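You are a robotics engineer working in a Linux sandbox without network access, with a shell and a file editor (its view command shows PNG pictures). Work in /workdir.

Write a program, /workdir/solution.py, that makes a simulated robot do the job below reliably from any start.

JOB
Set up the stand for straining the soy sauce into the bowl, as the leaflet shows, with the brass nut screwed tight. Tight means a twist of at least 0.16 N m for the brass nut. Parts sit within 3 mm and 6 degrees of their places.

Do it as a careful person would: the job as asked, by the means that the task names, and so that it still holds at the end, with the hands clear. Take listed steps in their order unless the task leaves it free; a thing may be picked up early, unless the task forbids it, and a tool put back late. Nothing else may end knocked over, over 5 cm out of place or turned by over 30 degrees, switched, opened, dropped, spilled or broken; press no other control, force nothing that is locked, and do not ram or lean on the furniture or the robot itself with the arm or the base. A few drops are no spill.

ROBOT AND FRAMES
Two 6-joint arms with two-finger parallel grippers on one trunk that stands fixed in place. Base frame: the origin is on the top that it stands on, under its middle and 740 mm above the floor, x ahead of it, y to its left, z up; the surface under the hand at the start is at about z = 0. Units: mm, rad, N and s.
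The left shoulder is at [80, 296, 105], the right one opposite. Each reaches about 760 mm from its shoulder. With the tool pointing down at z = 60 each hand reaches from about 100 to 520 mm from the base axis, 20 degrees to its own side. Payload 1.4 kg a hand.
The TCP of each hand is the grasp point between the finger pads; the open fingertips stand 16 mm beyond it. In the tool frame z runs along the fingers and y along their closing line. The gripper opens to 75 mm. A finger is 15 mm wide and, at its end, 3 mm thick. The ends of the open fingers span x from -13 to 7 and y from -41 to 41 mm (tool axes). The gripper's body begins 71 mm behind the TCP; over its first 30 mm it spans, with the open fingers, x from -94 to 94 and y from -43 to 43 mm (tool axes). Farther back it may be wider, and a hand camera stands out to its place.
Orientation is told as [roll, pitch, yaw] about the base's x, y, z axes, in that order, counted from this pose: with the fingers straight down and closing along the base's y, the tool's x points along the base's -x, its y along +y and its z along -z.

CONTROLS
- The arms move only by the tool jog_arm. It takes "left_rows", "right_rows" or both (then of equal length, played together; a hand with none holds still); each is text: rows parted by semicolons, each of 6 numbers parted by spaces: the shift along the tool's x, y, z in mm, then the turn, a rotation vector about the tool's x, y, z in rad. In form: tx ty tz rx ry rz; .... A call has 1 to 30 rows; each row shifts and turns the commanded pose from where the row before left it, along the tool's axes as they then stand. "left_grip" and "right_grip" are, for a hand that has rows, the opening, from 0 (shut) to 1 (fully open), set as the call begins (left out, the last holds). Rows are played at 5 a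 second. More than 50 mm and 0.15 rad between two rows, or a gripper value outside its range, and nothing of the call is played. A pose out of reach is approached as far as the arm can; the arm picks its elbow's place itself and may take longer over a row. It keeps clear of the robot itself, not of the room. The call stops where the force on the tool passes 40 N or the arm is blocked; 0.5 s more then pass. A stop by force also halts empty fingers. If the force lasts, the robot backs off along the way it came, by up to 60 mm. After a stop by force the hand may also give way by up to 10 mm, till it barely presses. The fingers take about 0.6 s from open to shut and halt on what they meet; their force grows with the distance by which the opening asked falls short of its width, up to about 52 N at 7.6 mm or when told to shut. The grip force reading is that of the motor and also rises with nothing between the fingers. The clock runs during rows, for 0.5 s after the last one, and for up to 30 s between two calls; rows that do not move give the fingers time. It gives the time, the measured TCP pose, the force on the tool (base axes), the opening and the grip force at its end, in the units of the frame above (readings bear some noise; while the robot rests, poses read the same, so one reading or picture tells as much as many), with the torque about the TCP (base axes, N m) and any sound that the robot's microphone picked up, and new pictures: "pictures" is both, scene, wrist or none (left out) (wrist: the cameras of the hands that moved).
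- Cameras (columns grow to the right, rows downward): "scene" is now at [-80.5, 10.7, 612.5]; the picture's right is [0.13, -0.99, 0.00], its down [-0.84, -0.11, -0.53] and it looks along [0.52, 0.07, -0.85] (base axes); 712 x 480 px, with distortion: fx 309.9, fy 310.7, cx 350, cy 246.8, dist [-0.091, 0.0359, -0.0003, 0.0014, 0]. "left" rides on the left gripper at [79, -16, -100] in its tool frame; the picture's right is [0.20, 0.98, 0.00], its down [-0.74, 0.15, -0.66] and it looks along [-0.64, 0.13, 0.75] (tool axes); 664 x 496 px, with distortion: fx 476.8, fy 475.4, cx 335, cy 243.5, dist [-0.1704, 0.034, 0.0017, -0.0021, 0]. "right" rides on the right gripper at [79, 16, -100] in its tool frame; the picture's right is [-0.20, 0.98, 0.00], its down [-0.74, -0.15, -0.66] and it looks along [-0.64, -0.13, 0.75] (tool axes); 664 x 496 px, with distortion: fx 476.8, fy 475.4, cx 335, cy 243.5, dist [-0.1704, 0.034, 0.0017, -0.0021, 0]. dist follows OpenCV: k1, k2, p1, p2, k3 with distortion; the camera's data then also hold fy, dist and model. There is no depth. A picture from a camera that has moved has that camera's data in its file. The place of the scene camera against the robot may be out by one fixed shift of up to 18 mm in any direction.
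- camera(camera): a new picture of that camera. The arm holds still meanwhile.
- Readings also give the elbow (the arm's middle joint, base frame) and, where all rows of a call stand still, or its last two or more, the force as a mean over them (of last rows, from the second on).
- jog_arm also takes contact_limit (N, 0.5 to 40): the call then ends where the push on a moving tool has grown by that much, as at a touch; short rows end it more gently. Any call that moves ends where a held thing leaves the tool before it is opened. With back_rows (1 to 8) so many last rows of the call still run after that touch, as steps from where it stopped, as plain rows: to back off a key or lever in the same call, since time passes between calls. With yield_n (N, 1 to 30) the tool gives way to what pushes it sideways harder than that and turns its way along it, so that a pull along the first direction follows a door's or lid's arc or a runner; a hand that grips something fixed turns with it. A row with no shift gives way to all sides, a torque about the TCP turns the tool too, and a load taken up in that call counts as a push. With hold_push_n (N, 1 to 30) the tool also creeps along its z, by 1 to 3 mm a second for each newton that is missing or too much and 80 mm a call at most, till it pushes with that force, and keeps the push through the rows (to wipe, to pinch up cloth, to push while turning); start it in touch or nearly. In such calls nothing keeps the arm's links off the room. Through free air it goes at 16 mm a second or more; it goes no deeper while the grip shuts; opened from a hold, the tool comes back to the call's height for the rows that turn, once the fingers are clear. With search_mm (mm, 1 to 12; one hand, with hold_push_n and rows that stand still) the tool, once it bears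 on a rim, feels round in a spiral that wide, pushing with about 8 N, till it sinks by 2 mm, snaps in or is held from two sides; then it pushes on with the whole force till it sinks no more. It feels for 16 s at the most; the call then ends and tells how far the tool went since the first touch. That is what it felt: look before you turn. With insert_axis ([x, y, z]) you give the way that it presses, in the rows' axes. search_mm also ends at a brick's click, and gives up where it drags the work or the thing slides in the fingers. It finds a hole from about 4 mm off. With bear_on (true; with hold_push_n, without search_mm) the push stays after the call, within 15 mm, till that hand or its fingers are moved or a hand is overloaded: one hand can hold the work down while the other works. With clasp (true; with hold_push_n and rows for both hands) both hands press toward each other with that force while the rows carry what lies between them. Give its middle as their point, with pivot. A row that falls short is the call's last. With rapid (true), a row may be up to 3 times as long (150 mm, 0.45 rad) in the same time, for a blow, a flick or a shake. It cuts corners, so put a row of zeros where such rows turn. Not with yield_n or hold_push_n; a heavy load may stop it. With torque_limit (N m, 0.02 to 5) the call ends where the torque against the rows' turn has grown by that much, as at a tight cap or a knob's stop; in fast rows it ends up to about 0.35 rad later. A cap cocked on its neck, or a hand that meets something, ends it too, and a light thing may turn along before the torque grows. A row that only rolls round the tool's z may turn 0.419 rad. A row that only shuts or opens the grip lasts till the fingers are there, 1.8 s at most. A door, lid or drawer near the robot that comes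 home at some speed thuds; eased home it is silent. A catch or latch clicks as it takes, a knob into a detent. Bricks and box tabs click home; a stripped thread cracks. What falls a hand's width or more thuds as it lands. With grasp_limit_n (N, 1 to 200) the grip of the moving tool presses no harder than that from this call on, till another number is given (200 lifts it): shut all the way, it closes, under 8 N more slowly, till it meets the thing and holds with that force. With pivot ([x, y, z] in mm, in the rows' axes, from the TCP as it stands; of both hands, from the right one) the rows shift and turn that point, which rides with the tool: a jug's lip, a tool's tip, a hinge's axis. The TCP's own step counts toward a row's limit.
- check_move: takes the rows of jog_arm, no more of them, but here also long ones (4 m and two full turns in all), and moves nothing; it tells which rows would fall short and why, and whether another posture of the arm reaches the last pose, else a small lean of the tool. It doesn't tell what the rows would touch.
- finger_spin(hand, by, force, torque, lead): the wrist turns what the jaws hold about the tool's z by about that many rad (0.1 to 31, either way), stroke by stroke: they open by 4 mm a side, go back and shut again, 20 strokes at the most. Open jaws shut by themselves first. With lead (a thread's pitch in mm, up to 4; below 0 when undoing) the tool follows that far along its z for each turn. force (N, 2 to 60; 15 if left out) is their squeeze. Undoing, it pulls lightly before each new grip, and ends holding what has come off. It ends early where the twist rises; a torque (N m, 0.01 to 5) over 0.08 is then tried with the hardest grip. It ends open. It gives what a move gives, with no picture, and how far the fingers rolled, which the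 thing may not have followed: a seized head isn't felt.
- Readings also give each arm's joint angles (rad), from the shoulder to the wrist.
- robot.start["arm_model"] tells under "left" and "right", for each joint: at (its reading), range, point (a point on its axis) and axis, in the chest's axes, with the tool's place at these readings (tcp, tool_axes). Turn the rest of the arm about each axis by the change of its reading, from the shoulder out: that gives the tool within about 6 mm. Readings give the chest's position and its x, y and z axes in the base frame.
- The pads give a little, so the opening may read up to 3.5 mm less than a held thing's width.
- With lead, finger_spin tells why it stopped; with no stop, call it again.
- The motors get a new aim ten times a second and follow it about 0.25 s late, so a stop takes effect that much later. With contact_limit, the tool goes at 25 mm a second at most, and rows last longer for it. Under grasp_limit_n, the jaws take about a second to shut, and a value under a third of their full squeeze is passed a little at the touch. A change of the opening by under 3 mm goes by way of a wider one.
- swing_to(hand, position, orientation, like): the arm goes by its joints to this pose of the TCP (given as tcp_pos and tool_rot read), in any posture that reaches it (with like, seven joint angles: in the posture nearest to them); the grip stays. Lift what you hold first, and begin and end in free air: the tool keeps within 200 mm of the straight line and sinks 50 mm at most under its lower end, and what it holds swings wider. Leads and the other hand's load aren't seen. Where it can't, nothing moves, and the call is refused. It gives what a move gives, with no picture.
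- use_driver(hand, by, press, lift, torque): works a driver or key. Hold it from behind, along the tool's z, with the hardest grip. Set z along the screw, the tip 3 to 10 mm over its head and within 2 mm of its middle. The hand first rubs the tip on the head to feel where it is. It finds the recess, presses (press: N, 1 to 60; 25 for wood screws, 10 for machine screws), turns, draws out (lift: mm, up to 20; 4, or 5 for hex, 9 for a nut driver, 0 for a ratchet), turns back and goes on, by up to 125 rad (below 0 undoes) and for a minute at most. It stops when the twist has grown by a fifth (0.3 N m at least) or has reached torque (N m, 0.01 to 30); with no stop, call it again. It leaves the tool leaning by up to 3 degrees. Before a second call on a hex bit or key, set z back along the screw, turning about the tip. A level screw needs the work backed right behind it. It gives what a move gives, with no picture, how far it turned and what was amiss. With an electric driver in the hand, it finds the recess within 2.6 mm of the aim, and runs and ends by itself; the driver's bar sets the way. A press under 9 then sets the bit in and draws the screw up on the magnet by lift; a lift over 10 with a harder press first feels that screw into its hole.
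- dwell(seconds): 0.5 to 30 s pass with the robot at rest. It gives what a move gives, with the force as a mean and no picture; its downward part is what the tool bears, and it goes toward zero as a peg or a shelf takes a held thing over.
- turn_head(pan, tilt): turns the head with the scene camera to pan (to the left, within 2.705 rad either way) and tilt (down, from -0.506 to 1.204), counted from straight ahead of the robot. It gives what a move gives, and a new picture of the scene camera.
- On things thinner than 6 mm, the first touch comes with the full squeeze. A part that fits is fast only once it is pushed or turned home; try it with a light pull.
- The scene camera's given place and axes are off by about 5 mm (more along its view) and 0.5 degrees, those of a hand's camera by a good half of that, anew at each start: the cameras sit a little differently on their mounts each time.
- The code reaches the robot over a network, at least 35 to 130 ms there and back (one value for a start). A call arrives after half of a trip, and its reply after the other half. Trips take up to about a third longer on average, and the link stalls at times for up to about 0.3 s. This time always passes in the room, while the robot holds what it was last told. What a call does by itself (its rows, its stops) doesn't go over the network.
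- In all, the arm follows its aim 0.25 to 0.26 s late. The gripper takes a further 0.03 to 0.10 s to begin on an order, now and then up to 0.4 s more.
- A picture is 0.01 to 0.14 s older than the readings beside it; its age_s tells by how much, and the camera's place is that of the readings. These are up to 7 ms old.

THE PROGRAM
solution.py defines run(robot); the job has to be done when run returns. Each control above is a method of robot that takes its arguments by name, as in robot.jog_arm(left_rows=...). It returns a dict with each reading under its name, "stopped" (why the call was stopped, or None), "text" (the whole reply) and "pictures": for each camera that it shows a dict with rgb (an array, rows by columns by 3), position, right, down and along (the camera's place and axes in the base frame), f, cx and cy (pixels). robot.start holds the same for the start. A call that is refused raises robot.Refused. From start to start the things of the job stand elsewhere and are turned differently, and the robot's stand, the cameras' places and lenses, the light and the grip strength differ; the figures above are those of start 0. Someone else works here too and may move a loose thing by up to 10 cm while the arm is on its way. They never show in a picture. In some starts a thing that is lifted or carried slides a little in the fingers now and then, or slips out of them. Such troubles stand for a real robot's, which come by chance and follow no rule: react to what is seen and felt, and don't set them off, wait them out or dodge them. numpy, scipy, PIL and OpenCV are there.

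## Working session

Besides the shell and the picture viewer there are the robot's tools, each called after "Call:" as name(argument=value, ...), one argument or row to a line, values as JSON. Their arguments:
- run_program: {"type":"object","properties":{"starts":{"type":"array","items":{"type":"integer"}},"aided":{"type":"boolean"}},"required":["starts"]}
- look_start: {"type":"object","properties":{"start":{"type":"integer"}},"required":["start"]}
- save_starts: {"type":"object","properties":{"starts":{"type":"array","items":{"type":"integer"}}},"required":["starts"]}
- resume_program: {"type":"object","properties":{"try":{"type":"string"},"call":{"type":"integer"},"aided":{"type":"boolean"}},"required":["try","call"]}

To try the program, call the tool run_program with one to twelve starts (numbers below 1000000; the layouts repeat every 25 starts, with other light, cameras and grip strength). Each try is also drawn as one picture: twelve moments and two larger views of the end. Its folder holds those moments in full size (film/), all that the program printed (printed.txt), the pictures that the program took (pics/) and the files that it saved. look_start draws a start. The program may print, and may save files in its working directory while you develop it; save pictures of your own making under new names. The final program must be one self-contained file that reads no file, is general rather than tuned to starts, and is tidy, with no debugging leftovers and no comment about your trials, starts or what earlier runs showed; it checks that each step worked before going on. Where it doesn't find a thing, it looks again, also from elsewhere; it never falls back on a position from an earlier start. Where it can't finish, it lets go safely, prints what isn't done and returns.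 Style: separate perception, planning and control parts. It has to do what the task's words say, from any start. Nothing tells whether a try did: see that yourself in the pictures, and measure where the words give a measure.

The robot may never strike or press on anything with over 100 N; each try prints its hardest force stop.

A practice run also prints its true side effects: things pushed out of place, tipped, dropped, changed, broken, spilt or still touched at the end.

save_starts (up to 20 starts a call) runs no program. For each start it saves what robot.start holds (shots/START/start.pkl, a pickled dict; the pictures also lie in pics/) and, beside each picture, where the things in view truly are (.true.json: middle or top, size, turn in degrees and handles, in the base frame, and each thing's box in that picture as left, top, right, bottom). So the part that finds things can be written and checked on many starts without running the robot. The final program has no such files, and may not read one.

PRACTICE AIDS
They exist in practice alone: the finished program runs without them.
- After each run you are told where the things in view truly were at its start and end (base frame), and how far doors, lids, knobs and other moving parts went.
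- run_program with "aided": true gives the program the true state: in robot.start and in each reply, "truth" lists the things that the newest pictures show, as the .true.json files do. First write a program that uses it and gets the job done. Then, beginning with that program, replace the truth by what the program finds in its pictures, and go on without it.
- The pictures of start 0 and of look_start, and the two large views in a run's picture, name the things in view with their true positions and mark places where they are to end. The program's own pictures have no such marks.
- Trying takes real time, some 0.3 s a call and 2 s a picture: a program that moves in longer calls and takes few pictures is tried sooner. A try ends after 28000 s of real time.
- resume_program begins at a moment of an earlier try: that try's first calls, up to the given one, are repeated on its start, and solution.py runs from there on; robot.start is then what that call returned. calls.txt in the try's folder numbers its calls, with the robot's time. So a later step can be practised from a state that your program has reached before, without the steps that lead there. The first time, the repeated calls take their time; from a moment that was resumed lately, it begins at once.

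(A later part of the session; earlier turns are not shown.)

```bash
cd /workdir; cat src/50_control.py src/40_room.py
```

```text
# =============================================================================
# Control: soft joints with friction
# =============================================================================

STIFFNESS = np.array([80.0, 80.0, 80.0, 10.0, 10.0, 10.0])                # N m / rad
DRY_FRICTION = np.array([0.0053, 0.007, 0.008, 0.009, 0.010, 0.012])      # rad of lag
LOAD_FRICTION = np.array([0.0, 0.0018, 0.0019, 0.010, 0.006, 0.0])        # rad of lag per N m carried
SAG = np.array([0.0, 0.00033, 0.00062, 0.0014, 0.010, 0.0])               # rad per N m of the arm's own weight
ROW_LIMIT = np.array([48.0, 0.145])                                       # mm and rad a row
RUN_UP = np.array([0.01, 0.015, 0.015, 0.015, -0.02, 0.02])               # rad that get a joint sliding smoothly
NO_FORCE = np.zeros(3)


def step_sizes(joints):
    """The shift and the turn of the tool between successive postures."""
    poses = tool_pose(joints)
    return norm(to_step(inverse(poses[:-1]) @ poses[1:]).reshape(-1, 2, 3))


def paced(corners, pace):
    """Postures along a path of straight joint moves, one for each row; pace is a share of the top speed."""
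    share = np.linspace(0, 1, 12, endpoint=False)[:, None]
    dense = np.vstack([a + (b - a) * share for a, b in zip(corners, corners[1:])] + [corners[-1]])
    time = np.r_[0, np.cumsum((step_sizes(dense) / (pace * ROW_LIMIT)).max(1) + 1e-9)]
    rows = np.r_[0.5, np.ones(int(time[-1])), 0.6, 0.3, 0.1]
    marks = np.cumsum(rows) / rows.sum() * time[-1]
    return np.stack([np.interp(marks, time, column) for column in dense.T], 1)


def between(start, end, count):
    """Poses evenly along the straight way from one pose to another, without the first."""
    shares = np.arange(1, count + 1)[:, None] / count
    return start @ from_step(shares * to_step(inverse(start) @ end))


def error_weights(tool, point):
    """Turns a step of the tool into a weighted error at a point that rides with it; sideways counts most."""
    return np.diag([1, 1, 0.4, 50, 50, 50]) @ block_diag(tool[:3, :3], tool[:3, :3]) @ adjoint(shift(*-point))


class Leads:
    """Learns for each joint by how much its command must lead: a steady bias, and a factor on its friction."""
    SCATTER = 0.0035

    def __init__(self):
        self.mean = np.tile([0.0, 1.0], (6, 1))
        self.covariance = np.tile(np.diag([0.004, 0.2]) ** 2, (6, 1, 1))

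    def loosen(self, bias, factor):
        self.covariance[:, 0, 0] += np.square(bias)
        self.covariance[:, 1, 1] += factor ** 2

    def learn(self, rubbing, short):
        """Take in how far each joint fell short after moving against a signed friction (0 if it stood)."""
        slopes = np.c_[rubbing != 0, rubbing]
        shared = np.einsum("jab,jb->ja", self.covariance, slopes)
        gains = shared / ((shared * slopes).sum(1) + self.SCATTER ** 2)[:, None]
        self.mean += gains * np.clip(short, -0.04, 0.04)[:, None]
        self.mean[:, 1] = np.clip(self.mean[:, 1], 0.4, 2.0)
        self.covariance -= gains[:, :, None] * shared[:, None]


class Hand:
    """Drives one arm: leads each joint by its friction and its load, so that it comes to rest where wanted."""

    def __init__(self, rig, arm):
        self.rig, self.arm, self.side = rig, arm, arm.side
        self.command = read_joints(rig.reply, self.side)
        self.way = np.zeros(6)   # the direction in which each joint last moved
        self.leads = Leads()

    def note(self, reply):
        readings = read_joints(reply, self.side)
        lag = (self.neutral(readings) - self.command) / (self.friction(readings) * self.leads.mean[:, 1])
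        self.arm.note(readings, np.clip(lag, -1, 1), reply[self.side + "_gripper_width"])

    def friction(self, joints):
        return DRY_FRICTION + LOAD_FRICTION * abs(weight_torques(joints) + self.arm.load_torques(joints))

    def neutral(self, joints):
        """The commands that just bear the weights in some postures."""
        return joints - SAG * weight_torques(joints) - self.arm.load_torques(joints) / STIFFNESS + self.leads.mean[:, 0]

    def led(self, path, ways):
        """The commands that bring the joints to some postures, moving in the given directions."""
        return self.neutral(path) + ways * (self.friction(path) * self.leads.mean[:, 1] + self.arm.play)

    def take_load(self, body):
        """Reckon with a held thing's weight from now on, or with none."""
        before = self.arm.load_torques(self.arm.posture)
        self.arm.load = body
        self.leads.mean[:, 0] *= body is not None
        self.leads.loosen(0.4 * abs(self.arm.load_torques(self.arm.posture) - before) / STIFFNESS, 0.0)

    def rows_for(self, commands):
        """The rows of jog_arm for joint commands, split where they are too long, and the command after each."""
        corners = np.vstack([self.command, commands])
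        while len(long := np.nonzero((step_sizes(corners) > ROW_LIMIT).any(1))[0]):
            corners = np.insert(corners, long + 1, (corners[long] + corners[long + 1]) / 2, 0)
        poses = tool_pose(corners)
        return [" ".join(f"{value:.5f}" for value in row) for row in to_step(inverse(poses[:-1]) @ poses[1:])], corners[1:]

    def send(self, commands, **options):
        rows, commands = self.rows_for(np.clip(commands, JOINT_LOW, JOINT_HIGH))
        for first in range(0, len(rows), 30):
            self.command = commands[first:first + 30][-1]
            reply = self.rig.call("jog_arm", **{self.side + "_rows": ";".join(rows[first:first + 30])}, **options)
            if reply["stopped"] or "out of reach" in reply["text"]:
                why, arrived = reply["stopped"] or "a row fell short", self.has_reached(commands[-1])
                self.resync()
                if arrived and "blocked" in why:   # an arm that droops far counts as blocked once it rests
                    return
                raise Setback(f"the {self.side} arm was stopped: {why}")

    def has_reached(self, command):
        """Whether the joints lag no more behind a command than their friction accounts for."""
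        return (abs(self.neutral(self.arm.readings) - command) < 2 * self.friction(self.arm.readings) + 0.01).all()

    def resync(self):
        """Command the arm to where it stands, or a little back, so that the command is known again."""
        self.way = np.zeros(6)
        for back in (0, 12, 25):
            self.command = self.neutral(solve_joints(tool_pose(self.arm.readings) @ shift(0, 0, -back)))
            pose = ARM_FEET[self.side] @ tool_pose(self.command) @ inverse(DOWN)
            with suppress(Setback):
                self.rig.call("swing_to", hand=self.side, position=pose[:3, 3].tolist(),
                              orientation=Rotation.from_matrix(pose[:3, :3]).as_euler("xyz").tolist(),
                              like=self.rig.reply[self.side + "_joint angles"])
                return
        self.command = self.neutral(self.arm.readings)

    def follow(self, path, force=NO_FORCE, free=True, **options):
        """Follow postures, one a row, pushing with a force; free: touching nothing, so that errors can be learnt from."""
        if not np.isfinite(path).all():
            raise Setback(f"the {self.side} arm cannot reach so far")
        marks, ways = self.arm.posture, []
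        for posture in path:
            moving = abs(posture - marks) > 0.0012
            self.way, marks = np.where(moving, np.sign(posture - marks), self.way), np.where(moving, posture, marks)
            ways.append(self.way)
        moved = marks != self.arm.posture
        self.leads.loosen(0.001 + 0.003 * min(abs(path[-1] - self.arm.posture).max(), 1), 0.03)
        self.send(self.led(path, np.array(ways)) + tool_torques(path, np.zeros(3), force) / STIFFNESS, **options)
        if free:
            self.leads.learn(moved * self.way * self.friction(path[-1]), path[-1] - self.arm.posture)

    def travel(self, corners):
        """Go through free air by some postures."""
        self.follow(paced(corners, 0.5 if self.arm.load else 0.8))

    def glide(self, tool, speed=40.0, free=True):
        """Go straight to a pose of the tool, at so many mm a second."""
        start = self.arm.pose()
        size = norm(to_step(inverse(start) @ tool).reshape(2, 3)) @ (1, 120)
        path = self.arm.posture_for(between(start, tool, 1 + int(5 * size / speed)))
        self.follow(np.vstack([path, path[-1]]), free=free)

    def trim(self, tool, point, tolerance, tries=4):
        """Bring a point that rides with the tool to where it is at a pose, moving as few joints as will do it."""
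        subsets, weights = np.array(list(itertools.product((0, 1), repeat=6))), error_weights(tool, point)
        for _ in range(tries):
            posture = self.arm.posture
            error, slopes = weights @ to_step(inverse(self.arm.pose()) @ tool), weights @ tool_slopes(posture)
            changes = np.linalg.pinv(slopes * subsets[:, None]) @ error
            risks = norm(changes @ slopes.T - error) ** 2 + subsets @ norm(0.002 * slopes.T) ** 2
            if norm(error) < tolerance or risks.argmin() == 0:
                return
            chosen, change = subsets[risks.argmin()] > 0, changes[risks.argmin()]
            self.way = np.where(chosen, np.sign(change), self.way)
            self.leads.loosen(0.002 * chosen, 0.02)
            self.send(np.tile(np.where(chosen, self.led(posture + change, self.way), self.command), (2, 1)))
            self.leads.learn(chosen * self.way * self.friction(posture), posture + change - self.arm.posture)

    def swoop(self, tool, point, drop, free=True):
        """Bring a point of the tool straight down to where it is at a pose.

        Each joint either slides steadily or is set beforehand and stands still,
        so that the errors repeat and can be learnt.
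        """
        goal, weights = self.arm.posture_for(tool), error_weights(tool, point)
        if not np.isfinite(goal).all():
            raise Setback(f"the {self.side} arm cannot reach so far")
        slopes, upward = weights @ tool_slopes(goal), weights[:, :3] @ tool[2, :3]
        sliding = abs(np.linalg.pinv(slopes) @ upward) > 0.0015
        descent = goal + np.linspace(drop, 0, 1 + round(drop / 2.5))[:, None] * (np.linalg.pinv(slopes * sliding) @ upward)
        run_up = descent[0] + np.array([1, 1, 0.5])[:, None] * RUN_UP * ~sliding
        self.leads.loosen(0.003 * free, 0.0)
        self.follow(np.vstack([run_up, descent, goal]), free=free)

    def relax(self):
        """Take the strain out of the joints, leaving the tool where it is."""
        self.way = np.zeros(6)
        self.send(self.neutral(self.arm.posture)[None])

    def set_opening(self, opening, **options):
        grip = float(np.clip(opening / FULL_OPENING, 0, 1))
        self.send(self.command[None], **{self.side + "_grip": grip}, **options)

    def close(self, force):
        self.set_opening(0.0, grasp_limit_n=force)


class Rig:
    """The robot's controls; every reply is passed on to the world's beliefs."""

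    def __init__(self, robot, world):
        self.robot, self.world, self.reply = robot, world, robot.start
        self.hands = {side: Hand(self, arm) for side, arm in world.arms.items()}
        for hand in self.hands.values():
            hand.note(self.reply)

    def call(self, control, **arguments):
        try:
            reply = getattr(self.robot, control)(**arguments)
        except self.robot.Refused as refusal:
            raise Setback(f"{control} was refused: {refusal}") from refusal
        if "left_joint angles" in reply:
            self.reply = reply
            for hand in self.hands.values():
                hand.note(reply)
        return reply

    def picture(self, name):
        return self.call("camera", camera=name)["pictures"][name]

    def other(self, hand):
        return next(other for other in self.hands.values() if other is not hand)

    def go(self, hand, posture):
        """Take an arm round all obstacles to a posture."""
        if abs(hand.arm.posture - posture).max() > 0.03:
            hand.travel(Room(self.world, hand.arm).route(posture))

    def park(self, hand):
        self.go(hand, PARKED)

    def unfold(self):
        """Raise both arms from where they start, without knowing yet what stands near them."""
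        for hand in self.hands.values():
            hand.resync()
            start = hand.arm.posture
            hand.travel([start, start - (0, 0.6, 0, 0, 0, 0), PARKED])
# =============================================================================
# Planning: free space and routes
# =============================================================================

JOINT_REACH_LOW = np.array([-2.0, -1.2, 0.52, -1.465, -1.35, -1.87])
JOINT_REACH_HIGH = np.array([2.0, 1.95, 2.9, 1.465, 1.35, 1.87])
JOINT_LEEWAY = np.array([0.1, 0.1, 0.12, 0.03, 0.1, 0.1])   # kept in reserve, since no part is held quite as planned
ROUTE_GAP, ARM_MARGIN, GUARD_MARGIN = 18.0, 8.0, 10.0
HAND_MARKS = np.array([(0.0, 0, 10), (80, 0, -100), (-44, 0, -166)])   # points by which a hand's travel is measured


@dataclass
class Obstacle:
    low: np.ndarray
    high: np.ndarray
    distance: object

    @classmethod
    def of_solid(cls, solid, pose, margin=0.0):
        corners, back = apply(pose, solid.corners), inverse(pose)
        return cls(corners.min(0) - margin, corners.max(0) + margin,
                   lambda points: solid.distance(apply(back, points)) - margin)

    @classmethod
    def of_capsule(cls, start, end, radius):
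        start, end = np.array(start, float), np.array(end, float)
        return cls(np.minimum(start, end) - radius, np.maximum(start, end) + radius,
                   lambda points: segment_distance(points, start, end) - radius)

    @classmethod
    def of_spheres(cls, centres, radii):
        def distance(points):
            return np.min([norm(points - centre) - radius for centre, radius in zip(centres, radii)], 0)

        return cls((centres - radii[:, None]).min(0), (centres + radii[:, None]).max(0), distance)


def gaps_to(obstacles, points, radii, enough):
    """For each set of spheres, the gap to the nearest obstacle; gaps beyond enough are not told apart."""
    gaps = np.full(len(points), float(enough))
    points, reach = np.ascontiguousarray(np.moveaxis(points, 2, 0), np.float32), np.float32(radii + enough)
    low, high = points - reach, points + reach
    lowest, highest = low.min(2).T, high.max(2).T
    for obstacle in obstacles:
        near = np.nonzero((lowest < obstacle.high).all(1) & (highest > obstacle.low).all(1) & (gaps > -15))[0]
        within = (low[:, near] < obstacle.high[:, None, None]) & (high[:, near] > obstacle.low[:, None, None])
        rows, columns = np.nonzero(within.all(0))
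        if len(rows):
            np.minimum.at(gaps, near[rows], obstacle.distance(points[:, near[rows], columns].T) - radii[columns])
    return gaps


def arm_obstacles(arm, links, margin):
    """An arm with its links at some poses."""
    centres, radii = arm_spheres(arm.side, links, arm.opening)
    groups = [slice(0, 7), slice(7, len(LINK_RADII)), np.nonzero(radii[len(LINK_RADII):] > 5)[0] + len(LINK_RADII)]
    fingers = apply(links[5] @ WRIST_TO_TOOL, np.array([(x, y * (arm.opening / 2 + 5), z) for y in (-1, 1)
                                                        for x, z in [(-3, 4), (-14, -22), (-15, -48), (-50, -48)]]))
    return ([Obstacle.of_spheres(centres[group], radii[group] + margin) for group in groups]
            + [Obstacle.of_spheres(fingers, np.tile([13.0, 23.0, 26.0, 26.0], 2) + margin)])


def strain(postures, leeway=0.0):
    """How awkward postures are: near the ends of the joints, or far out.  Infinite where out of reach."""
    margins = np.minimum(postures - JOINT_REACH_LOW, JOINT_REACH_HIGH - postures)
    wrist = (UPPER_ARM * np.sin(postures[..., 1]) - FOREARM_RISE * np.cos(postures[..., 1] + postures[..., 2])
             + FOREARM * np.sin(postures[..., 1] + postures[..., 2]))
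    costs = (np.exp(-np.maximum(margins, 0) / 0.12).sum(-1) + 0.3 * postures[..., 4] ** 2 + 0.08 * postures[..., 5] ** 2
             + (wrist / 450) ** 2 + np.exp(-wrist / 40))
    return np.where((margins > -leeway).all(-1) & (wrist > -10), costs, np.inf)


class Room:
    """What one arm has to keep clear of: things where they truly are, and the robot as its own guard reckons it."""

    def __init__(self, world, arm, skip=(), alone=False, ahead=()):
        """Some things may be skipped; the other arm may count as parked, or as going on to more poses of its tool."""
        self.arm, self.base, self.bends = arm, arm.base(), arm.bends(arm.posture)
        self.doubt = 24.0 * 0.3 ** arm.looks
        other = next(each for each in world.arms.values() if each is not arm)
        feet = [shift(*foot[:2, 3], 0) for foot in ARM_FEET.values()]
        mast = [Obstacle.of_capsule(*capsule) for capsule in MAST]
        self.obstacles = mast + [Obstacle.of_solid(FOOT, foot) for foot in feet]
        self.obstacles += [Obstacle.of_solid(body.solid, body.pose(), 0 if body.trusted else 8) for body in world.bodies
                           if body not in skip and body.carrier not in world.arms.values()]
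        self.guarded = [Obstacle.of_solid(GUARDED_FOOT, foot, GUARD_MARGIN) for foot in feet]
        self.guarded += [Obstacle.of_solid(GUARDED_MAST, np.eye(4), GUARD_MARGIN), mast[1]]
        for posture in [PARKED] if alone else [other.posture, *map(other.posture_for, ahead)]:
            links = other.links(posture)
            self.obstacles += arm_obstacles(other, links, ARM_MARGIN)
            self.guarded += arm_obstacles(other, ARM_FEET[other.side] @ link_poses(posture), GUARD_MARGIN)
            if other.load and not alone:
                self.obstacles.append(Obstacle.of_solid(other.load.solid, links[5] @ WRIST_TO_TOOL @ other.load.relative()))

    def postures(self, tools):
        return solve_joints(inverse(self.base) @ tools) - self.bends

    def tools(self, postures):
        return self.base @ tool_pose(postures + self.bends)

    def droops(self, tools):
        """How far the tool truly is, at some poses, from where the motors tell it to be."""
        return norm((tools - ARM_FEET[self.arm.side] @ tool_pose(self.postures(tools)))[..., :3, 3])

    def gaps_of(self, points, radii, enough):
        """For each set of spheres, the gap to the table or the nearest obstacle."""
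        gaps = gaps_to(self.obstacles, points, radii, enough + self.doubt)
        return np.minimum(gaps, (points[..., 2] - radii).min(1)) - self.doubt

    def gaps(self, postures, opening, cargo=np.zeros((0, 3)), enough=12.0):
        """The gap that the arm, its hand and some carried points (tool axes) leave in each posture."""
        if len(postures) > 600:
            return np.concatenate([self.gaps(chunk, opening, cargo, enough) for chunk in np.array_split(postures, 2)])
        links = self.base @ link_poses(postures + self.bends)
        points, radii = arm_spheres(self.arm.side, links, opening)
        moving = np.r_[LINK_INDEX > 1, np.ones(len(radii) - len(LINK_INDEX), bool)]
        gaps = self.gaps_of(np.concatenate([points[:, moving], apply(links[:, 5] @ WRIST_TO_TOOL, cargo)], 1),
                            np.r_[radii[moving], np.zeros(len(cargo))], enough)
        return np.minimum(gaps, self.guard_gaps(postures, opening, enough))

    def guard_gaps(self, postures, opening, enough):
        """The gap that each posture leaves to where the robot would stop the arm."""
        links = ARM_FEET[self.arm.side] @ link_poses(postures)
        points, radii = arm_spheres(self.arm.side, links, opening)
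        hand = np.array([index for index in range(len(LINK_RADII), len(radii)) if radii[index] > 5 or index % 3 == 0])
        own = segment_distance(points[:, hand], links[:, 1, None, :3, 3], links[:, 2, None, :3, 3]) - radii[hand]
        moving = np.r_[np.nonzero(LINK_INDEX > 1)[0], hand]
        return np.minimum(gaps_to(self.guarded, points[:, moving], radii[moving], enough), own.min(1) - GUARDED_ARM)

    def route(self, goal):
        """Corners of a short joint path to a posture, found in a road map whose edges are checked on demand."""
        arm, start = self.arm, self.arm.posture
        cargo = apply(arm.load.relative(), arm.load.solid.cloud) if arm.load else np.zeros((0, 3))

        def gaps(postures):
            return self.gaps(postures, arm.opening, cargo, ROUTE_GAP)

        ends = np.array([start, goal])
        end_gaps, end_marks = gaps(ends) - 2.5, self.marks(ends)

        def is_free(postures):
            away = norm(self.marks(postures)[:, None] - end_marks).max(2)
            return gaps(postures) >= np.minimum((end_gaps + 0.12 * np.maximum(away - 15, 0)).min(1), ROUTE_GAP - 0.1)

        def edge_is_free(a, b):
            length = norm(np.diff(self.marks(np.linspace(a, b, 6)), axis=0)).max(1).sum()
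            return is_free(np.linspace(a, b, 2 + int(length / 7))).all()

        if edge_is_free(start, goal):
            return ends
        for count in (60, 0, 200):
            nodes = self.waypoints(ends, count)
            nodes = np.vstack([ends, nodes[is_free(nodes)]])
            marks = self.marks(nodes)
            lengths = norm(marks[:, None] - marks).mean(2) + 40 * norm(nodes[:, None] - nodes) + 30
            lengths[0, 1] = lengths[1, 0] = np.inf
            checked = np.zeros(lengths.shape, bool)
            for _ in range(200 + 2 * count):
                total, previous = dijkstra(lengths, indices=1, return_predecessors=True)
                if not np.isfinite(total[0]):
                    break
                path = [0]
                while path[-1] != 1:
                    path.append(previous[path[-1]])
                for a, b in zip(path, path[1:]):
                    if not (checked[a, b] or edge_is_free(nodes[a], nodes[b])):
                        lengths[a, b] = lengths[b, a] = np.inf
                        break
                    checked[a, b] = checked[b, a] = True
                else:
                    return nodes[path]
        raise Setback(f"no free route for the {arm.side} arm")

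    def marks(self, postures):
        return apply(self.tools(postures), HAND_MARKS)

    def waypoints(self, ends, count):
        """Postures that may lead round obstacles: the ends backed off or raised, and others between them."""
        tools = self.tools(ends)
        eased = [shift(0, 0, rise) @ tools @ shift(0, 0, -back) for rise in (0, 40, 90, 160) for back in (0, 50, 110)]
        eased = self.postures(np.concatenate(eased[1:]))
        eased = np.vstack([eased[np.isfinite(strain(eased))], PARKED, [(end[0], *PARKED[1:]) for end in ends]])
        pairs = np.vstack([ends, eased])[RANDOM.integers(len(eased) + 2, size=(2, count))]
        mixed = pairs[0] + (pairs[1] - pairs[0]) * RANDOM.random((count, 1)) + RANDOM.normal(size=(count, 6)) * 0.18
        return np.vstack([eased, np.clip(mixed, JOINT_REACH_LOW, JOINT_REACH_HIGH)])
```

```bash
cd /workdir; cat src/60_scout.py src/25_kit.py; cat dev/t_206.py
```

```text
# =============================================================================
# The job: looking
# =============================================================================

SURVEY_PANS = (-0.6, 0.0, 0.6)
SEARCH_ORDER = ("bowl", "spacer", "gauze disc", "nut", "basket", "lower arm", "upper arm", "cup", "funnel")
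PART_KINDS = {step.part: step.kind for step in STEPS}
LIKELY, SURE = 0.55, 0.76   # scores of a sighting that is worth a closer look, and of one that needs none


class Scout:
    """Moves the cameras about to find things and to make sure of them."""

    def __init__(self, rig):
        self.rig, self.world = rig, rig.world
        self.things = {}

    def look(self, name):
        """Take a picture and fit all trusted things to it.  Returns it, and how well it bears each one out."""
        view = self.world.view(name, self.rig.picture(name))
        verdict = self.world.register(view, [body for body in self.world.bodies if body.trusted])
        for body, support in verdict.items():
            if support < 0.3 and body.is_loose and max(verdict.values()) > 0.6:
                body.trusted = False
        return view, verdict

    def aim(self, target, distance, elevation, unlike=(), hands=None, ahead=()):
        """Bring the camera of an empty hand to a clear view of a point.  Returns that hand, or None."""
        hands = hands or [hand for hand in self.rig.hands.values() if not hand.arm.load]
        for crowded in (True, False):
            choices = [(cost + index, hand, posture) for hand in hands for index, (cost, posture) in enumerate(
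                viewpoints(Room(self.world, hand.arm, ahead=ahead), target, distance, elevation, unlike)[:3])]
            for _, hand, posture in sorted(choices, key=lambda choice: choice[0]):
                with suppress(Setback):
                    self.rig.go(hand, posture)
                    return hand
            if crowded:
                for hand in hands:
                    self.rig.park(hand)
        return None

    def scene_views(self, tilt):
        """Pictures of the whole table from the head, with the arms out of the way."""
        for hand in self.rig.hands.values():
            self.rig.park(hand)
        return [self.world.view("scene", self.rig.call("turn_head", pan=pan, tilt=tilt)["pictures"]["scene"])
                for pan in SURVEY_PANS]

    def note(self, name, kind, pose):
        """Believe a thing to lie about so."""
        if name not in self.things:
            self.things[name] = self.world.add(kind)
        self.things[name].put(None, pose, resting_spread(kind, pose))
        return self.things[name]

    def lose(self, name):
        """Doubt where a part is; it may lie on the table under where it was."""
        kind = self.things[name].kind
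        x, y, _ = kind.centre(self.things[name].pose())
        self.note(name, kind, shift(x, y, 0) @ kind.resting_poses[0][0]).trusted = False

    def survey(self):
        """Find everything roughly from the head, then make sure of it from near by."""
        for hand in self.rig.hands.values():
            for opening in (25.0, FULL_OPENING):
                hand.set_opening(opening)
                self.world.align_fingers(hand.arm, self.rig.picture(hand.side))
        views = self.survey_furniture()
        self.note("post", POST, self.things["green board"].pose() @ POST_HOLDER)
        for name in SEARCH_ORDER:
            self.note(name, PART_KINDS[name], find(self.world, views, PART_KINDS[name]).pose)
        for hand in self.rig.hands.values():
            board = self.things["green board" if hand.side == "left" else "blue board"]
            for body, distance in ((self.things["base"], 430.0), (board, 340.0)):
                if self.aim(body.pose()[:3, 3], distance, 0.75, hands=[hand]):
                    self.look(hand.side)
            self.rig.park(hand)

    def survey_furniture(self):
        """Find the landmarks and the larger obstacles.  Returns the head's pictures."""
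        for tilt in (1.0, 0.85, 1.15):
            views = self.scene_views(tilt)
            for name, kind in FURNITURE.items():
                skip = [self.things.get(name)]
                if kind is LEAFLET:
                    spot = self.things["base"].pose()[:2, 3] + (250, -170)
                    sighting = sight(self.world, clearest_view(views, spot, 200), kind, spot, 150, skip)
                else:
                    sighting = find(self.world, views, kind, skip)
                self.note(name, kind, sighting.pose).trusted = kind.solid in FLAT_SOLIDS and sighting.score > 0.6
            landmarks = [body for body in self.world.bodies if body.solid in FLAT_SOLIDS]
            if all(body.trusted for body in landmarks):
                for view in views:
                    self.world.register(view, landmarks)
                self.world.table_depth = table_spots(self.world, views)
                return views
        raise Setback("the base and the two boards were not all found")

    def doubtful(self):
        """The parts that have only been seen from afar, or are not where they were."""
        return {name: body for name, body in self.things.items() if body.kind.width and not body.trusted}

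    def clear_doubts(self, needed):
        """Look closely at all doubtful parts and search for those that are missing, at any rate for the needed one."""
        for name in sorted(self.doubtful(), key=lambda name: self.things[name].pose()[1, 3]):
            if not self.things[name].trusted:
                self.inspect(name)
        for name, body in self.doubtful().items():
            if not body.trusted:
                self.seek(name, thorough=body is needed)
        if not needed.trusted:
            raise Setback("it was not found")

    def confirm(self, view, name, spot, reach):
        """Trust a part if a close picture shows it plainly near a spot.  Returns the sighting's score.

        A missing part that looks much like it is trusted instead if it fits better.
        """
        doubtful, kind = self.doubtful(), self.things[name].kind
        rivals = {name: kind} | {other: body.kind for other, body in doubtful.items()
                                 if body.kind.colour == kind.colour and body.kind is not kind and body.kind is not POST}
        sightings = {other: sight(self.world, view, rival, spot, reach, doubtful.values()) for other, rival in rivals.items()}
        winner = max(sightings, key=sightings.get)
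        if sightings[winner].score > SURE:
            if winner != name:
                x, y, _ = rivals[winner].centre(self.things[winner].pose())
                self.note(name, kind, shift(x, y, 0) @ kind.resting_poses[0][0])
            body = self.note(winner, rivals[winner], sightings[winner].pose)
            body.trusted = self.world.register(view, [body]).get(body, 0.0) >= SEEN and self.world.orient(view, body)
        return sightings[name].score

    def inspect(self, name):
        """Look closely where a part is believed to be, and again from elsewhere while it seems to be near."""
        body, unlike = self.things[name], []
        for _ in range(3):
            spot = body.kind.centre(body.pose())
            hand = self.aim(spot, 200 + 1.2 * body.solid.radius, 0.75, unlike)
            if not hand:
                break
            view = self.look(hand.side)[0]
            unlike.append(view.source.camera()[:3, 2])
            score = self.confirm(view, name, spot[:2], 25.0)
            for other, neighbour in self.doubtful().items():
                centre = neighbour.kind.centre(neighbour.pose())
                seen = apply(inverse(view.source.camera()), centre[None])
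                if (other != name and not neighbour.trusted and norm(seen[0]) < 380 and unit(seen[0])[2] > 0.88
                        and view.shows(seen)[0]):
                    self.confirm(view, other, centre[:2], 25.0)
            if body.trusted:
                break
            sighting = find(self.world, [view], body.kind, self.doubtful().values())
            if sighting.score > max(score, LIKELY):
                self.note(name, body.kind, sighting.pose)
            elif score < LIKELY:
                break
        return body.trusted

    def leads(self, name, thorough):
        """Sightings of a missing part: from the head, and if thorough from the hands all over the table."""
        kind, vain = self.things[name].kind, []
        last_seen = kind.centre(self.things[name].pose())[:2]
        for tilt in (1.0, 1.15)[:1 + thorough]:
            views = self.scene_views(tilt)
            for _ in range(3):
                sighting = find(self.world, views, kind, self.doubtful().values(), vain)
                if sighting.score > 0:
                    vain.append(kind.centre(sighting.pose)[:2])
                    yield sighting
        for spot in sweep_spots(self.world, last_seen) if thorough else ():
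            hand = self.aim(np.r_[spot, 20], 340.0, 0.9)
            if hand:
                sighting = find(self.world, [self.look(hand.side)[0]], kind, self.doubtful().values())
                if sighting.score > LIKELY:
                    yield sighting

    def seek(self, name, thorough):
        """Follow up leads till a part is found."""
        body = self.things[name]
        for sighting in self.leads(name, thorough):
            self.note(name, body.kind, sighting.pose)
            if self.inspect(name):
                return
# =============================================================================
# Models: the kit and the other things on the table
# =============================================================================

ROUND, SQUARE, PLAIN = circle(24), circle(4), circle(1)
SOCKET_X, RING_REACH, BASE_HEIGHT, BOARD_HEIGHT = 70.0, 105.0, 20.0, 8.0
POST_HOLDER = shift(85, -85, BOARD_HEIGHT)


@dataclass(eq=False)
class Kind:
    """What is known beforehand about one kind of thing."""
    solid: Solid
    symmetry: np.ndarray          # poses that leave it looking the same
    rests: tuple = (np.eye(4),)   # ways it can lie on a flat top, the usual one first
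    width: float = 0.0            # between the jaws; 0 for things that are never picked up
    pinches: np.ndarray = None    # where the jaws take it: poses with y along their closing line
    mass: float = 0.0
    balance: tuple = (0, 0, 0)    # its centre of mass
    stands: bool = True           # whether it can safely be set down the usual way
    lean: float = np.pi           # how far the fingers may lean from its axis
    handle: Solid = None          # what alone tells the heading of a round thing
    shaft: float = 0.0            # the length along which it looks the same, so that a slide hardly shows

    @property
    def colour(self):
        """The colour by which it is sought."""
        return self.solid.colours[self.solid.colours != ""][-1]

    def centre(self, pose):
        return apply(pose, np.array([self.balance], float))[..., 0, :]

    def bottom(self, pose):
        return apply(pose, self.solid.vertices)[:, 2].min()

    def grounded(self, pose):
        """A pose shifted so that the centre is over the origin and the lowest point on the ground."""
        x, y, _ = self.centre(pose)
        return shift(-x, -y, -self.bottom(pose)) @ pose

    @cached_property
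    def resting_poses(self):
        """The ways it can lie with its centre over the origin, in steps of heading; the usual way first."""
        groups = []
        for rest in self.rests:
            repeats = np.sum(self.symmetry[:, 2, 2] > 0.99) if abs(rest[2, 2]) > 0.9999 else 1
            headings = circle(24)[:24 // repeats] if self.width else turn(Z, np.linspace(-0.3, 0.3, 9))
            groups.append(headings @ self.grounded(rest))
        return groups


def leaned(*degrees):
    return [turn(Y, np.radians(angle)) for angle in degrees]


def across(heights, directions=PLAIN):
    """Pinches straight across a part's axis."""
    return products(shift(0, 0, heights), directions)


def cup_handle():
    half = np.array([(28, 1.5), (45.2, 1.5), (56.8, 9.1), (78.6, 9.1), (84, 1.4)])
    loop = np.vstack([half, half[::-1] * (1, -1)])
    return [wire(a, b, 42, 1.1) for a, b in zip(loop, loop[1:])]


BASE = Kind(Solid(
    box((-105, -75, 0), (105, 75, BASE_HEIGHT), "slate"),
    lathe([(8.3, 20), (16, 20), (16, 59), (10.1, 59), (8.3, 57.2)], sides=4).moved(shift(SOCKET_X, 0, 0)),
    tube(39.2, 35.6, 20, 23.1).moved(shift(SOCKET_X - RING_REACH, 0, 0))), PLAIN)
GREEN_BOARD = Kind(Solid(
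    box((-130, -130, 0), (130, 130, BOARD_HEIGHT), "pale green"),
    tube(14, 8.3, 0, 26, sides=4).moved(POST_HOLDER)), PLAIN)
BLUE_BOARD = Kind(Solid(
    box((-130, -130, 0), (130, 130, BOARD_HEIGHT), "blue"),
    tube(12, 6.5, BOARD_HEIGHT, 32).moved(shift(75, 70, 0))), PLAIN)
LEAFLET = Kind(Solid(box((0, -210, 0), (3, 210, 297), "white").moved(shift(-97, 0, 6) @ turn(Y, 0.52))), PLAIN)
TUB = Kind(Solid(
    box((-120, -95, 0), (120, 95, 70)),
    lathe([(0, 70), (60, 70), (45, 115), (0, 130)], "teal", 12)), circle(2))

BOWL = Kind(
    Solid(lathe([(0, 0), (32.9, 0), (39.3, 7), (42.8, 14), (45.6, 24), (48.2, 41.7), (44.9, 41.7), (42.8, 24),
                 (39.5, 14.5), (34.3, 8), (26, 5.2), (0, 5.2)], "white"),
          lathe([(46.3, 35.5), (47.4, 35.5), (47.85, 38.55), (46.7, 38.55)])),
    ROUND, leaned(0, 180), 4.0, products(shift(0, 45.2, (27, 31)), turn(X, -0.15), circle(2)),
    0.10, (0, 0, 16), lean=0.55)
POST = Kind(
    Solid(lathe([(0, 0), (8, 0), (8, 40), (11, 40), (11, 86), (7, 86), (7, 189), (4, 192), (0, 192)], "steel", 4),
          lathe([(0, 192), (3.8, 192), (3.8, 209), (3, 210), (0, 210)], sides=16)),
    SQUARE, leaned(0, 87.5), 14.0, across(range(105, 176, 14)), 0.12, (0, 0, 85), stands=False, shaft=103.0)
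RING_ARM = Kind(
    Solid(tube(13, 7.3, 0, 44, "black", 4),
          tube(33.2, 25.3, 0, 5, "black").moved(shift(-RING_REACH, 0, 0)),
          box((-74, -8.9, 0), (-12, 8.9, 4.99), "black")),
    PLAIN, [np.eye(4), turn(Y, np.radians(163))] + [turn(Y, 0.19) @ turn(X, side * np.pi / 2) for side in (1, -1)],
    26.0, across((22, 28, 34), SQUARE), 0.07, (-38, 0, 13))
FUNNEL = Kind(
    Solid(lathe([(3, 0), (5.9, 0), (5.9, 27.3), (24.4, 51.4), (24.4, 59.2), (29, 59.2), (29, 77.4), (26.7, 77.4),
                 (26.7, 62.3), (23.6, 62.3), (23.2, 52), (3, 28)], "steel")),
    ROUND, leaned(0, 69, 180), 58.0, across((68, 71)), 0.05, (0, 0, 55), stands=False)
DISC = Kind(
    Solid(tube(25.2, 21.4, 0, 3.2, "steel"),
          lathe([(0, 1), (21.4, 1), (21.4, 1.5), (3, 1.5), (3, 18), (0, 18)], "steel"),
          lathe([(0, 17.8), (6.8, 17.8), (6.8, 30.3), (0, 30.3)], "red", 20)),
    ROUND, leaned(0, 124), 13.6, across((21, 24)), 0.02, (0, 0, 7))
SPACER = Kind(
    Solid(tube(12, 7.4, 0, 20, "red", 4)),
    products(SQUARE, [np.eye(4), shift(0, 0, 20) @ turn(Y, np.pi)]), leaned(0, 90),
    24.0, across((7, 10, 13)), 0.01, (0, 0, 10))
NUT = Kind(
    Solid(lathe([(4.1, 0), (8.9, 0), (8.9, 5.1), (14.7, 5.1), (14.2, 16.9), (4.1, 16.9)], "yellow", 32)),
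    ROUND, leaned(0, 35, 90, 180), 29.4, across((9, 11, 13)), 0.06, (0, 0, 10))
CUP = Kind(
    Solid(lathe([(0, 0), (24.4, 0), (24.4, 26.1), (29, 26.1), (29, 44.4), (26.8, 44.4), (26.8, 29),
                 (23.7, 29), (24.2, 0.7), (21.2, 0.7), (21.2, 0.3), (0, 0.3)], "steel"), *cup_handle()),
    PLAIN, leaned(0, 180) + [turn(X, side * 1.39) for side in (1, -1)], 58.2, across((35, 38), ROUND),
    0.05, (4, 0, 24), handle=Solid(*cup_handle()))
BASKET = Kind(
    Solid(lathe([(0, 0), (24.8, 0), (25, 33.7), (22.7, 33.7), (22.9, 2.6), (0, 2.6)], "green")),
    ROUND, leaned(0, 90, 180), 49.8, across((18, 25, 28)), 0.02, (0, 0, 14))

FURNITURE = {"base": BASE, "green board": GREEN_BOARD, "blue board": BLUE_BOARD, "leaflet": LEAFLET, "tub": TUB}
FLAT_SOLIDS = (GREEN_BOARD.solid, BLUE_BOARD.solid, BASE.solid)


@dataclass
class Step:
    """One step of the leaflet: a part goes straight down onto its seat."""
    part: str
    kind: Kind
    host: str            # the thing that carries it
    seat: np.ndarray     # its pose in the host's axes
    travel: float        # from first touch to the seat
    play: tuple          # how far it may sit off its seat: sideways, in tilt and in heading
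    mouth: float = 0.0   # the height, in the part's axes, of the edge that touches first
    thread: float = 0.0  # the last of its travel, down which it has to be screwed

    @property
    def bearing(self):
        """The pose of that edge on the seat, in the host's axes."""
        return self.seat @ shift(0, 0, self.mouth)


STEPS = [
    Step("bowl", BOWL, "base", shift(SOCKET_X - RING_REACH, 0, BASE_HEIGHT), 4, (2.2, 0.005, 0.1)),
    Step("post", POST, "base", shift(SOCKET_X, 0, BASE_HEIGHT), 39, (0.3, 0.012, 0.03)),
    Step("lower arm", RING_ARM, "post", shift(0, 0, 86), 124, (0.3, 0.012, 0.04)),
    Step("funnel", FUNNEL, "lower arm", shift(-RING_REACH, 0, 5 - 59.2), 59, (0.9, 0.01, 0.1), 51),
    Step("gauze disc", DISC, "funnel", shift(0, 0, 62.3), 15, (1.5, 0.01, 0.1)),
    Step("spacer", SPACER, "post", shift(0, 0, 130), 80, (0.4, 0.01, 0.05)),
    Step("upper arm", RING_ARM, "post", shift(0, 0, 150), 60, (0.3, 0.012, 0.04)),
    Step("nut", NUT, "post", shift(0, 0, 194), 16, (0.4, 0.02, 0.1), thread=7.5),
    Step("cup", CUP, "upper arm", shift(-RING_REACH, 0, 5 - 26.1) @ turn(Z, -np.pi / 2), 26, (1.0, 0.01, 0.05)),
    Step("basket", BASKET, "cup", shift(0, 0, 29), 15, (1.9, 0.01, 0.1)),
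]
from t_cup import *
class Rb:
    Refused=Exception
run=rundir(sys.argv[1]); R=load(run+'/rec.pkl')
r=[r for r in R if r['k']=='reg' and r['pic'][0]==int(sys.argv[2])][-1]; c=pickle.load(open(run+f'/ck_{sys.argv[3]}.pkl','rb'))
st=next(s for s in STEPS if s.part==sys.argv[4])
for it in range(4):
    W=World(); B={}
    for k,p in r['bodies']: B[k]=W.add(KK[k]); B[k].put(None,p,spread(1,.01)); B[k].trusted=k not in('tub','leaflet')
    for s in STEPS[:STEPS.index(st)]: B[s.part].put(B[s.host],inverse(B[s.host].pose())@B[s.part].pose(),spread(1,.01))
    for a in W.arms.values(): a.note(PARKED.copy(),np.zeros(6),75); a.looks=9
    W.table_depth=c['depth']; t0=time.time()
    for k,a in W.arms.items():
        for blk in (a.foot,a.offsets,a.flex): W.belief.mean[blk]=c['mean'][blk]
    T=Transfer(W,B[st.part],B[st.host].pose()@st.seat,st.travel+HOVER,[]); here=Stop(B[st.part].pose(),LIFT)
    if not it: print(len(T.grips),{e:int(np.isfinite(T.costs_at(e,here,T.grips)).any(1).sum()) for e in SIDES})
    try: side,tool=T.pick(LIFT); print(side,T.best_pick(here)[0],len(T.stops),time.time()-t0)
    except Setback as e: print(e,time.time()-t0)
```

```bash
cd /workdir; cat dev/t_cup.py dev/x_dev.py dev/mkres.py dev/x_f.py dev/x_r.py dev/x_t.py dev/ed.py build.py; ls runs | tail -30; nproc
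```

```text
from show import *
def fake(run,n):
    run=rundir(run); R=load(run+'/rec.pkl'); M=picmap(run,R); key=[k for k in M if k[0]==n][0]; v=View(pic(run,*M[key])); r=[r for r in R if r['k']=='reg' and r['pic'][0]==n][-1]
    W=World(); W.head.camera=lambda s=None:r['cam']; v.source=W.head; W.recall=lambda v:None; B={}
    for k,p in r['bodies']: B[k]=W.add(KK[k]); B[k].put(None,p,spread(1,.01))
    for s,(t,o) in r['tools'].items(): v.covered|=v.silhouette(finger_solid(o),inverse(r['cam'])@t,3)
    v.covered[415:]=True; v.white=v.daylight(); return W,v,B
if __name__=='__main__':
  for run,n,k in [('024_start101',n,'cup') for n in (585,592,597,599,605,609)]+[('024_start124',400,'nut'),('024_start107',414,'nut'),('024_start107',420,'nut')]:
    W,v,B=fake(run,n); s=sight(W,v,KK[k],KK[k].centre(B[k].pose())[:2],25,[B[k]]); f=Fit(v,[KK[k].solid],(inverse(v.source.camera())@s.pose)[None],resting_spread(KK[k],s.pose)).solve()
    print(run,n,k,round(s.score,2),KK[k].centre(s.pose),round(tilt_of(s.pose),3),f.support)
  for run,n in (('024_start108',587),('024_start108',615),('024_start108',834),('024_start112',619)):
    W,v,B=fake(run,n); f=Fit(v,[CUP.solid],(inverse(v.source.camera())@B['cup'].pose())[None],spread(3,.08)).solve(); P=v.source.camera()@f.poses[0]; print(n,f.support,P[:3,3]-B['upper arm'].pose()[:3,3],P[:2,2]*1e3)
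# ---- development wrapper: logs, checkpoints
import pickle, time, traceback, io, sys
np.set_printoptions(precision=1, suppress=True, linewidth=200)
class D: n=0; log=None; rec=None; t=0; scout=None; t0=time.time(); pic=None; truth={}; step=STEPS[0]
def say(*a):
    if D.log is None: D.log=open('log.txt','w'); D.rec=open('rec.pkl','wb')
    print(f'[{D.n} {D.t:.0f}s]',*a,file=D.log,flush=True)
def nm(b): return next((k for k,v in D.scout.things.items() if v is b),'?')
def wrap(cls,name):
    def deco(f):
        old=getattr(cls,name); setattr(cls,name,lambda self,*a,**k: f(old,self,*a,**k))
    return deco
@wrap(Scout,'__init__')
def _(old,self,rig):
    old(self,rig); D.scout=self; say('start')
@wrap(Rig,'call')
def _(old,self,control,**k):
    D.n+=1
    if D.n>1400: raise RuntimeError('too many calls')
    r=old(self,control,**k); D.t=r.get('t',D.t)
    if r.get('pictures'): D.pic=(D.n,list(r['pictures'])[0])
    if r.get('stopped'): say('STOPPED',r['stopped'])
    for line in r.get('text','').split('\n'):
        if 'sound' in line.lower() or 'heard' in line.lower(): say('SOUND',line)
    if D.rec: pickle.dump(dict(k='call',n=D.n,control=control,args=k,rep={a:b for a,b in r.items() if a not in('pictures',)},cmd={s:h.command for s,h in self.hands.items()},post={s:h.arm.posture for s,h in self.hands.items()}),D.rec)
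    return r
@wrap(World,'register')
def _(old,self,view,bodies,*a,**k):
    self.recall(view); c0=view.source.camera(); t0=time.time()
    v=old(self,view,bodies,*a,**k); c1=view.source.camera()
    held=''
    for b in bodies:
        if isinstance(b.carrier,Arm) and b in v: held+=f' held {to_step(b.anchor@from_step(self.belief.mean[b.block])@inverse(b.anchor))*[1,1,1,1e3,1e3,1e3]}'
    say('  reg',D.pic,to_step(inverse(c0)@c1)*[1,1,1,1e3,1e3,1e3],f'{time.time()-t0:.1f}s',' '.join(f'{nm(b)[:7]}:{s:.2f}' for b,s in v.items()),held)
    pickle.dump(dict(k='reg',pic=D.pic,cam=c1,bodies=[(nm(b),b.pose()) for b in self.bodies],verdict={nm(b):s for b,s in v.items()},tools={s:(a.pose(),a.opening) for s,a in self.arms.items()}),D.rec); D.rec.flush()
    return v
@wrap(World,'relocate')
def _(old,self,view,body,*a,**k):
    p=body.pose(); r=old(self,view,body,*a,**k); say('RELOCATE',nm(body),r,to_step(inverse(p)@body.pose())*[1,1,1,1e3,1e3,1e3]); return r
@wrap(Body,'loosen')
def _(old,self,share=1.0):
    if share==1: say('SLIP',nm(self))
    old(self,share)
@wrap(World,'align_fingers')
def _(old,self,arm,p):
    s=old(self,arm,p); say('fingers',arm.side,f'{s:.2f}',self.belief.mean[arm.mount]*[1,1,1,1e3,1e3,1e3]); return s
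@wrap(Scout,'note')
def _(old,self,name,kind,p):
    say('note',name,kind.centre(p),f'tilt {tilt_of(p):.2f}'); return old(self,name,kind,p)
@wrap(Scout,'confirm')
def _(old,self,view,name,*a):
    s=old(self,view,name,*a); say('confirm',name,f'{s:.2f}',self.things[name].trusted); return s
@wrap(Scout,'seek')
def _(old,self,name,thorough):
    say('SEEK',name,thorough); return old(self,name,thorough)
@wrap(Scout,'aim')
def _(old,self,*a,**k):
    h=old(self,*a,**k)
    if h: c=h.arm.camera(); say('aim',h.side,a[0],'dir',np.round(c[:3,2],2).tolist(),f'range {norm(c[:3,3]-a[0]):.0f}')
    else: say('NO VIEWPOINT',a[0])
    return h
def err(h,tool):
    p=h.arm.pose(); return np.r_[p[:3,3]-tool[:3,3],to_step(p@inverse(tool))[3:]*1e3]
@wrap(Hand,'glide')
def _(old,self,tool,*a,**k):
    d=tool[:3,3]-self.arm.pose()[:3,3]; old(self,tool,*a,**k); say('glide',self.side,d,'err',err(self,tool),'F',self.rig.reply[self.side+'_force'],self.arm.opening)
@wrap(Hand,'trim')
def _(old,self,tool,point,*a,**k):
    n=D.n; old(self,tool,point,*a,**k); say('trim',D.n-n,'err',(apply(self.arm.pose(),point[None])-apply(tool,point[None]))[0],err(self,tool)[3:],'bias',self.leads.mean[:,0]*1e3,'f',np.round(self.leads.mean[:,1],2).tolist())
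@wrap(Hand,'travel')
def _(old,self,c):
    old(self,c); say('travel',self.side,len(c),np.round(c[-1],2).tolist(),'short',(c[-1]-self.arm.posture)*1e3)
@wrap(Hand,'set_opening')
def _(old,self,o,**k):
    old(self,o,**k); say('opening',self.side,o,'->',self.arm.opening,self.rig.reply[self.side+'_gripper_force'])
@wrap(Insertion,'wiggle')
def _(old,self,tool,push):
    p=self.hand.arm.pose(); old(self,tool,push); say('WIGGLE',push,err(self.hand,p))
@wrap(Insertion,'line_up')
def _(old,self,nudge):
    say('LINEUP',nudge); old(self,nudge)
@wrap(Porter,'measure_hold')
def _(old,self,h,c,*a):
    r=old(self,h,c,*a); p=h.arm.load; st=D.step; off=inverse(self.things[st.host].pose()@st.seat)@p.pose()
    g=inverse(p.relative()); say('hold',nm(p),r,'tcp',g[:3,3],'z',np.round(g[:3,2],2).tolist(),'| off',apply(off,np.array([(0,0,st.mouth)]))[0]-(0,0,st.mouth),off[:2,2]*1e3,f'yaw {np.arctan2(off[1,0],off[0,0])*1e3:.0f}'); return r
@wrap(Porter,'set_down')
def _(old,self,h,p):
    say('SETDOWN',p[:3,3],f'tilt {tilt_of(p):.2f}'); old(self,h,p)
@wrap(Assembler,'sits')
def _(old,self,st):
    r=old(self,st); say('seat',st.part,bool(r),self.seat_error(st)*[1,1,1,1e3,1e3,1e3]); return r
@wrap(Assembler,'complete')
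def _(old,self,st):
    D.step=st; say('=====',st.part); old(self,st); say('DONE',st.part,f'real {time.time()-D.t0:.0f}s'); checkpoint(st.part.split()[0])
@wrap(Scout,'survey')
def _(old,self):
    say('survey'); old(self); checkpoint('survey')
_oi=Setback.__init__
def _si(self,*a): _oi(self,*a); say('SETBACK',*a)
Setback.__init__=_si
KINDS=[*FURNITURE.values(),*PART_KINDS.values()]
def checkpoint(tag):
    s=D.scout; W=s.world; ref=lambda c: None if c is None else c.side if isinstance(c,Arm) else nm(c)
    pickle.dump(dict(n=D.n,mean=W.belief.mean,cov=W.belief.covariance,white=W.casts,depth=W.table_depth,told=W.head.told,
        bodies=[(nm(b),KINDS.index(b.kind),ref(b.carrier),b.anchor,b.trusted,b.slip) for b in W.bodies],
        arms={k:(a.readings,a.lag,a.opening,ref(a.load),a.looks) for k,a in W.arms.items()},
        hands={k:(h.command,h.way,h.leads.mean,h.leads.covariance) for k,h in s.rig.hands.items()}),open(f'ck_{tag}.pkl','wb'))
    say('CHECKPOINT',tag,D.n)
def restore(robot,path):
    c=pickle.load(open(path,'rb')) if isinstance(path,str) else pickle.loads(path)
    class R0:
        start=robot.start if 'left_joint angles' in robot.start else robot.dwell(seconds=.5)
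        def __getattr__(s,k): return getattr(robot,k)
    A=Assembler(R0()); W,s,rig=A.world,A.scout,A.rig; D.n=c['n']+('left_joint angles' not in robot.start); say('restored')
    for name,k,*_ in c['bodies']: s.things[name]=W.add(KINDS[k])
    get=lambda r: None if r is None else W.arms.get(r) or s.things[r]
    for name,_,car,anchor,tr,slip in c['bodies']: b=s.things[name]; b.carrier,b.anchor,b.trusted,b.slip=get(car),anchor,tr,slip
    W.belief.mean,W.belief.covariance,W.casts,W.table_depth,W.head.told=c['mean'],c['cov'],{k:v for k,v in c['white'].items() if isinstance(v,list)},c['depth'],c['told']
    for k,a in W.arms.items(): a.readings,a.lag,a.opening,l,a.looks=c['arms'][k]; a.load=get(l)
    for k,h in rig.hands.items(): h.command,h.way,h.leads.mean,h.leads.covariance=c['hands'][k]
    return A
_run=run
def run(robot):
    try: (RUN if 'RUN' in globals() else _run)(robot)
    except BaseException as e:
        say(traceback.format_exc()); print(traceback.format_exc()[-600:])
    print(f'end {D.n} calls {D.t:.0f}s real {time.time()-D.t0:.0f}s')
@wrap(Hand,'swoop')
def _(old,self,tool,point,*a,**k):
    old(self,tool,point,*a,**k); say('swoop err',(apply(self.arm.pose(),point[None])-apply(tool,point[None]))[0],err(self,tool)[3:],'bias',self.leads.mean[:,0]*1e3,'f',np.round(self.leads.mean[:,1],2).tolist())
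@wrap(Screwing,'sweep')
def _(old,self,h,**k):
    old(self,h,**k); r=self.rig.reply; s=self.hand.side; say('sweep',round(h[-1],2),'err',err(self.hand,self.tools(h[-1])),'F',r[s+'_force'],'M',r[s+'_moment'],self.hand.arm.opening,r[s+'_gripper_force'])
@wrap(Assembler,'seek_on_seat')
def _(old,self,st):
    say('SEEKSEAT',st.part); old(self,st); say('SEEKSEAT ->',self.things[st.part].trusted,self.seat_error(st)*[1,1,1,1e3,1e3,1e3])
@wrap(Screwing,'watch')
def _(old,self,*a):
    old(self,*a); say('NUT',(self.nut.relative()-self.step.seat)[:3,3].round(2).tolist(),self.nut.relative()[:2,2]*1e3,'hand err',err(self.hand,self.tools(self.headings[0])))
@wrap(World,'orient')
def _(old,self,view,body):
    p=body.pose(); r=old(self,view,body); d=inverse(p)@body.pose()
    if body.kind.handle: say('ORIENT',bool(r),f'{np.degrees(np.arctan2(d[1,0],d[0,0])):.0f}')
    return r
# python3 dev/mkres.py 017_start0 upper dev/x_n.py  -> solution.py resuming from that checkpoint
import sys,glob,base64,zlib,pickle,os
run=glob.glob(f'/workdir/runs/{sys.argv[1]}*')[0]; raw=open(f'{run}/ck_{sys.argv[2]}.pkl','rb').read()
open('/workdir/dev/x_ck.py','w').write(f'import base64,zlib\nCK=zlib.decompress(base64.b64decode({base64.b64encode(zlib.compress(raw))!r}))\n')
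os.system('cd /workdir; python3 build.py dev/x_dev.py dev/x_ck.py '+' '.join(sys.argv[3:]))
print('call',pickle.loads(raw)['n'])
FROM=5; TO=7; DROP=("spacer","upper arm")
def RUN(robot):
    A=restore(robot,CK); left=STEPS[FROM:]
    try:
        while left: A.complete(left[0]); left.pop(0)
    except Setback as s: print('Stopped',s)
    A.withdraw((left or STEPS)[0])
# test: let the part go for a moment while it is on its way down the post, and shut again
_lt=Insertion.lower_to; DONE=set()
def lt(self,*a,**k):
    r=_lt(self,*a,**k) if self.step.travel>70 or self.step.part in DONE else None
    if self.step.part in DROP and self.step.part not in DONE:
        DONE.add(self.step.part); say('TEST DROP',self.height); self.hand.set_opening(self.step.kind.width+8); self.hand.close(GRIP_FORCE); self.watch()
    return _lt(self,*a,**k) if r is None else r
Insertion.lower_to=lt
def RUN(robot):
    A=restore(robot,CK); left=STEPS[FROM:TO]
    try:
        while left: A.complete(left[0]); left.pop(0)
    except Setback as s: print('Stopped',s)
    A.withdraw((left or STEPS)[0])
def sub(f,a,b):
    f='/workdir/'+f; s=open(f).read(); assert a in s,(f,a); open(f,'w').write(s.replace(a,b,1))
def cut(f,a,b,new):
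    f='/workdir/'+f; s=open(f).read(); i=s.index(a); j=s.index(b,i) if b else len(s); open(f,'w').write(s[:i]+new+s[j:])
import glob,sys
src='\n\n'.join(open(f).read() for f in sorted(glob.glob('/workdir/src/*.py')))
open('/workdir/dev/sol.py','w').write(src)
if len(sys.argv)>1:
    if sys.argv[1]=='final': open('/workdir/solution.py','w').write(src)
    else: open('/workdir/solution.py','w').write(src+'\n\n'+'\n\n'.join(open(f).read() for f in sys.argv[1:]))
033_start516
034_start600
034_start603
034_start605
034_start606
034_start609
034_start610
034_start612
034_start616
034_start618
034_start620
034_start623
034_start624
035_start616
036_start616
037_start616
038_start616
039_start616
040_start701
040_start702
040_start704
040_start707
040_start708
040_start711
040_start713
040_start714
040_start716
040_start719
040_start721
040_start722
2
```

```bash
cd /workdir/dev; time timeout 500 python3 t_206.py 040_start711 335 gauze spacer
```

```text
324 {'left': 0, 'right': 0}
no way was found to take it up 25.516969919204712
no way was found to take it up 23.79585599899292
no way was found to take it up 24.97192883491516
no way was found to take it up 22.49065399169922
real	1m37.907s
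user	1m46.364s
sys	0m4.081s
```

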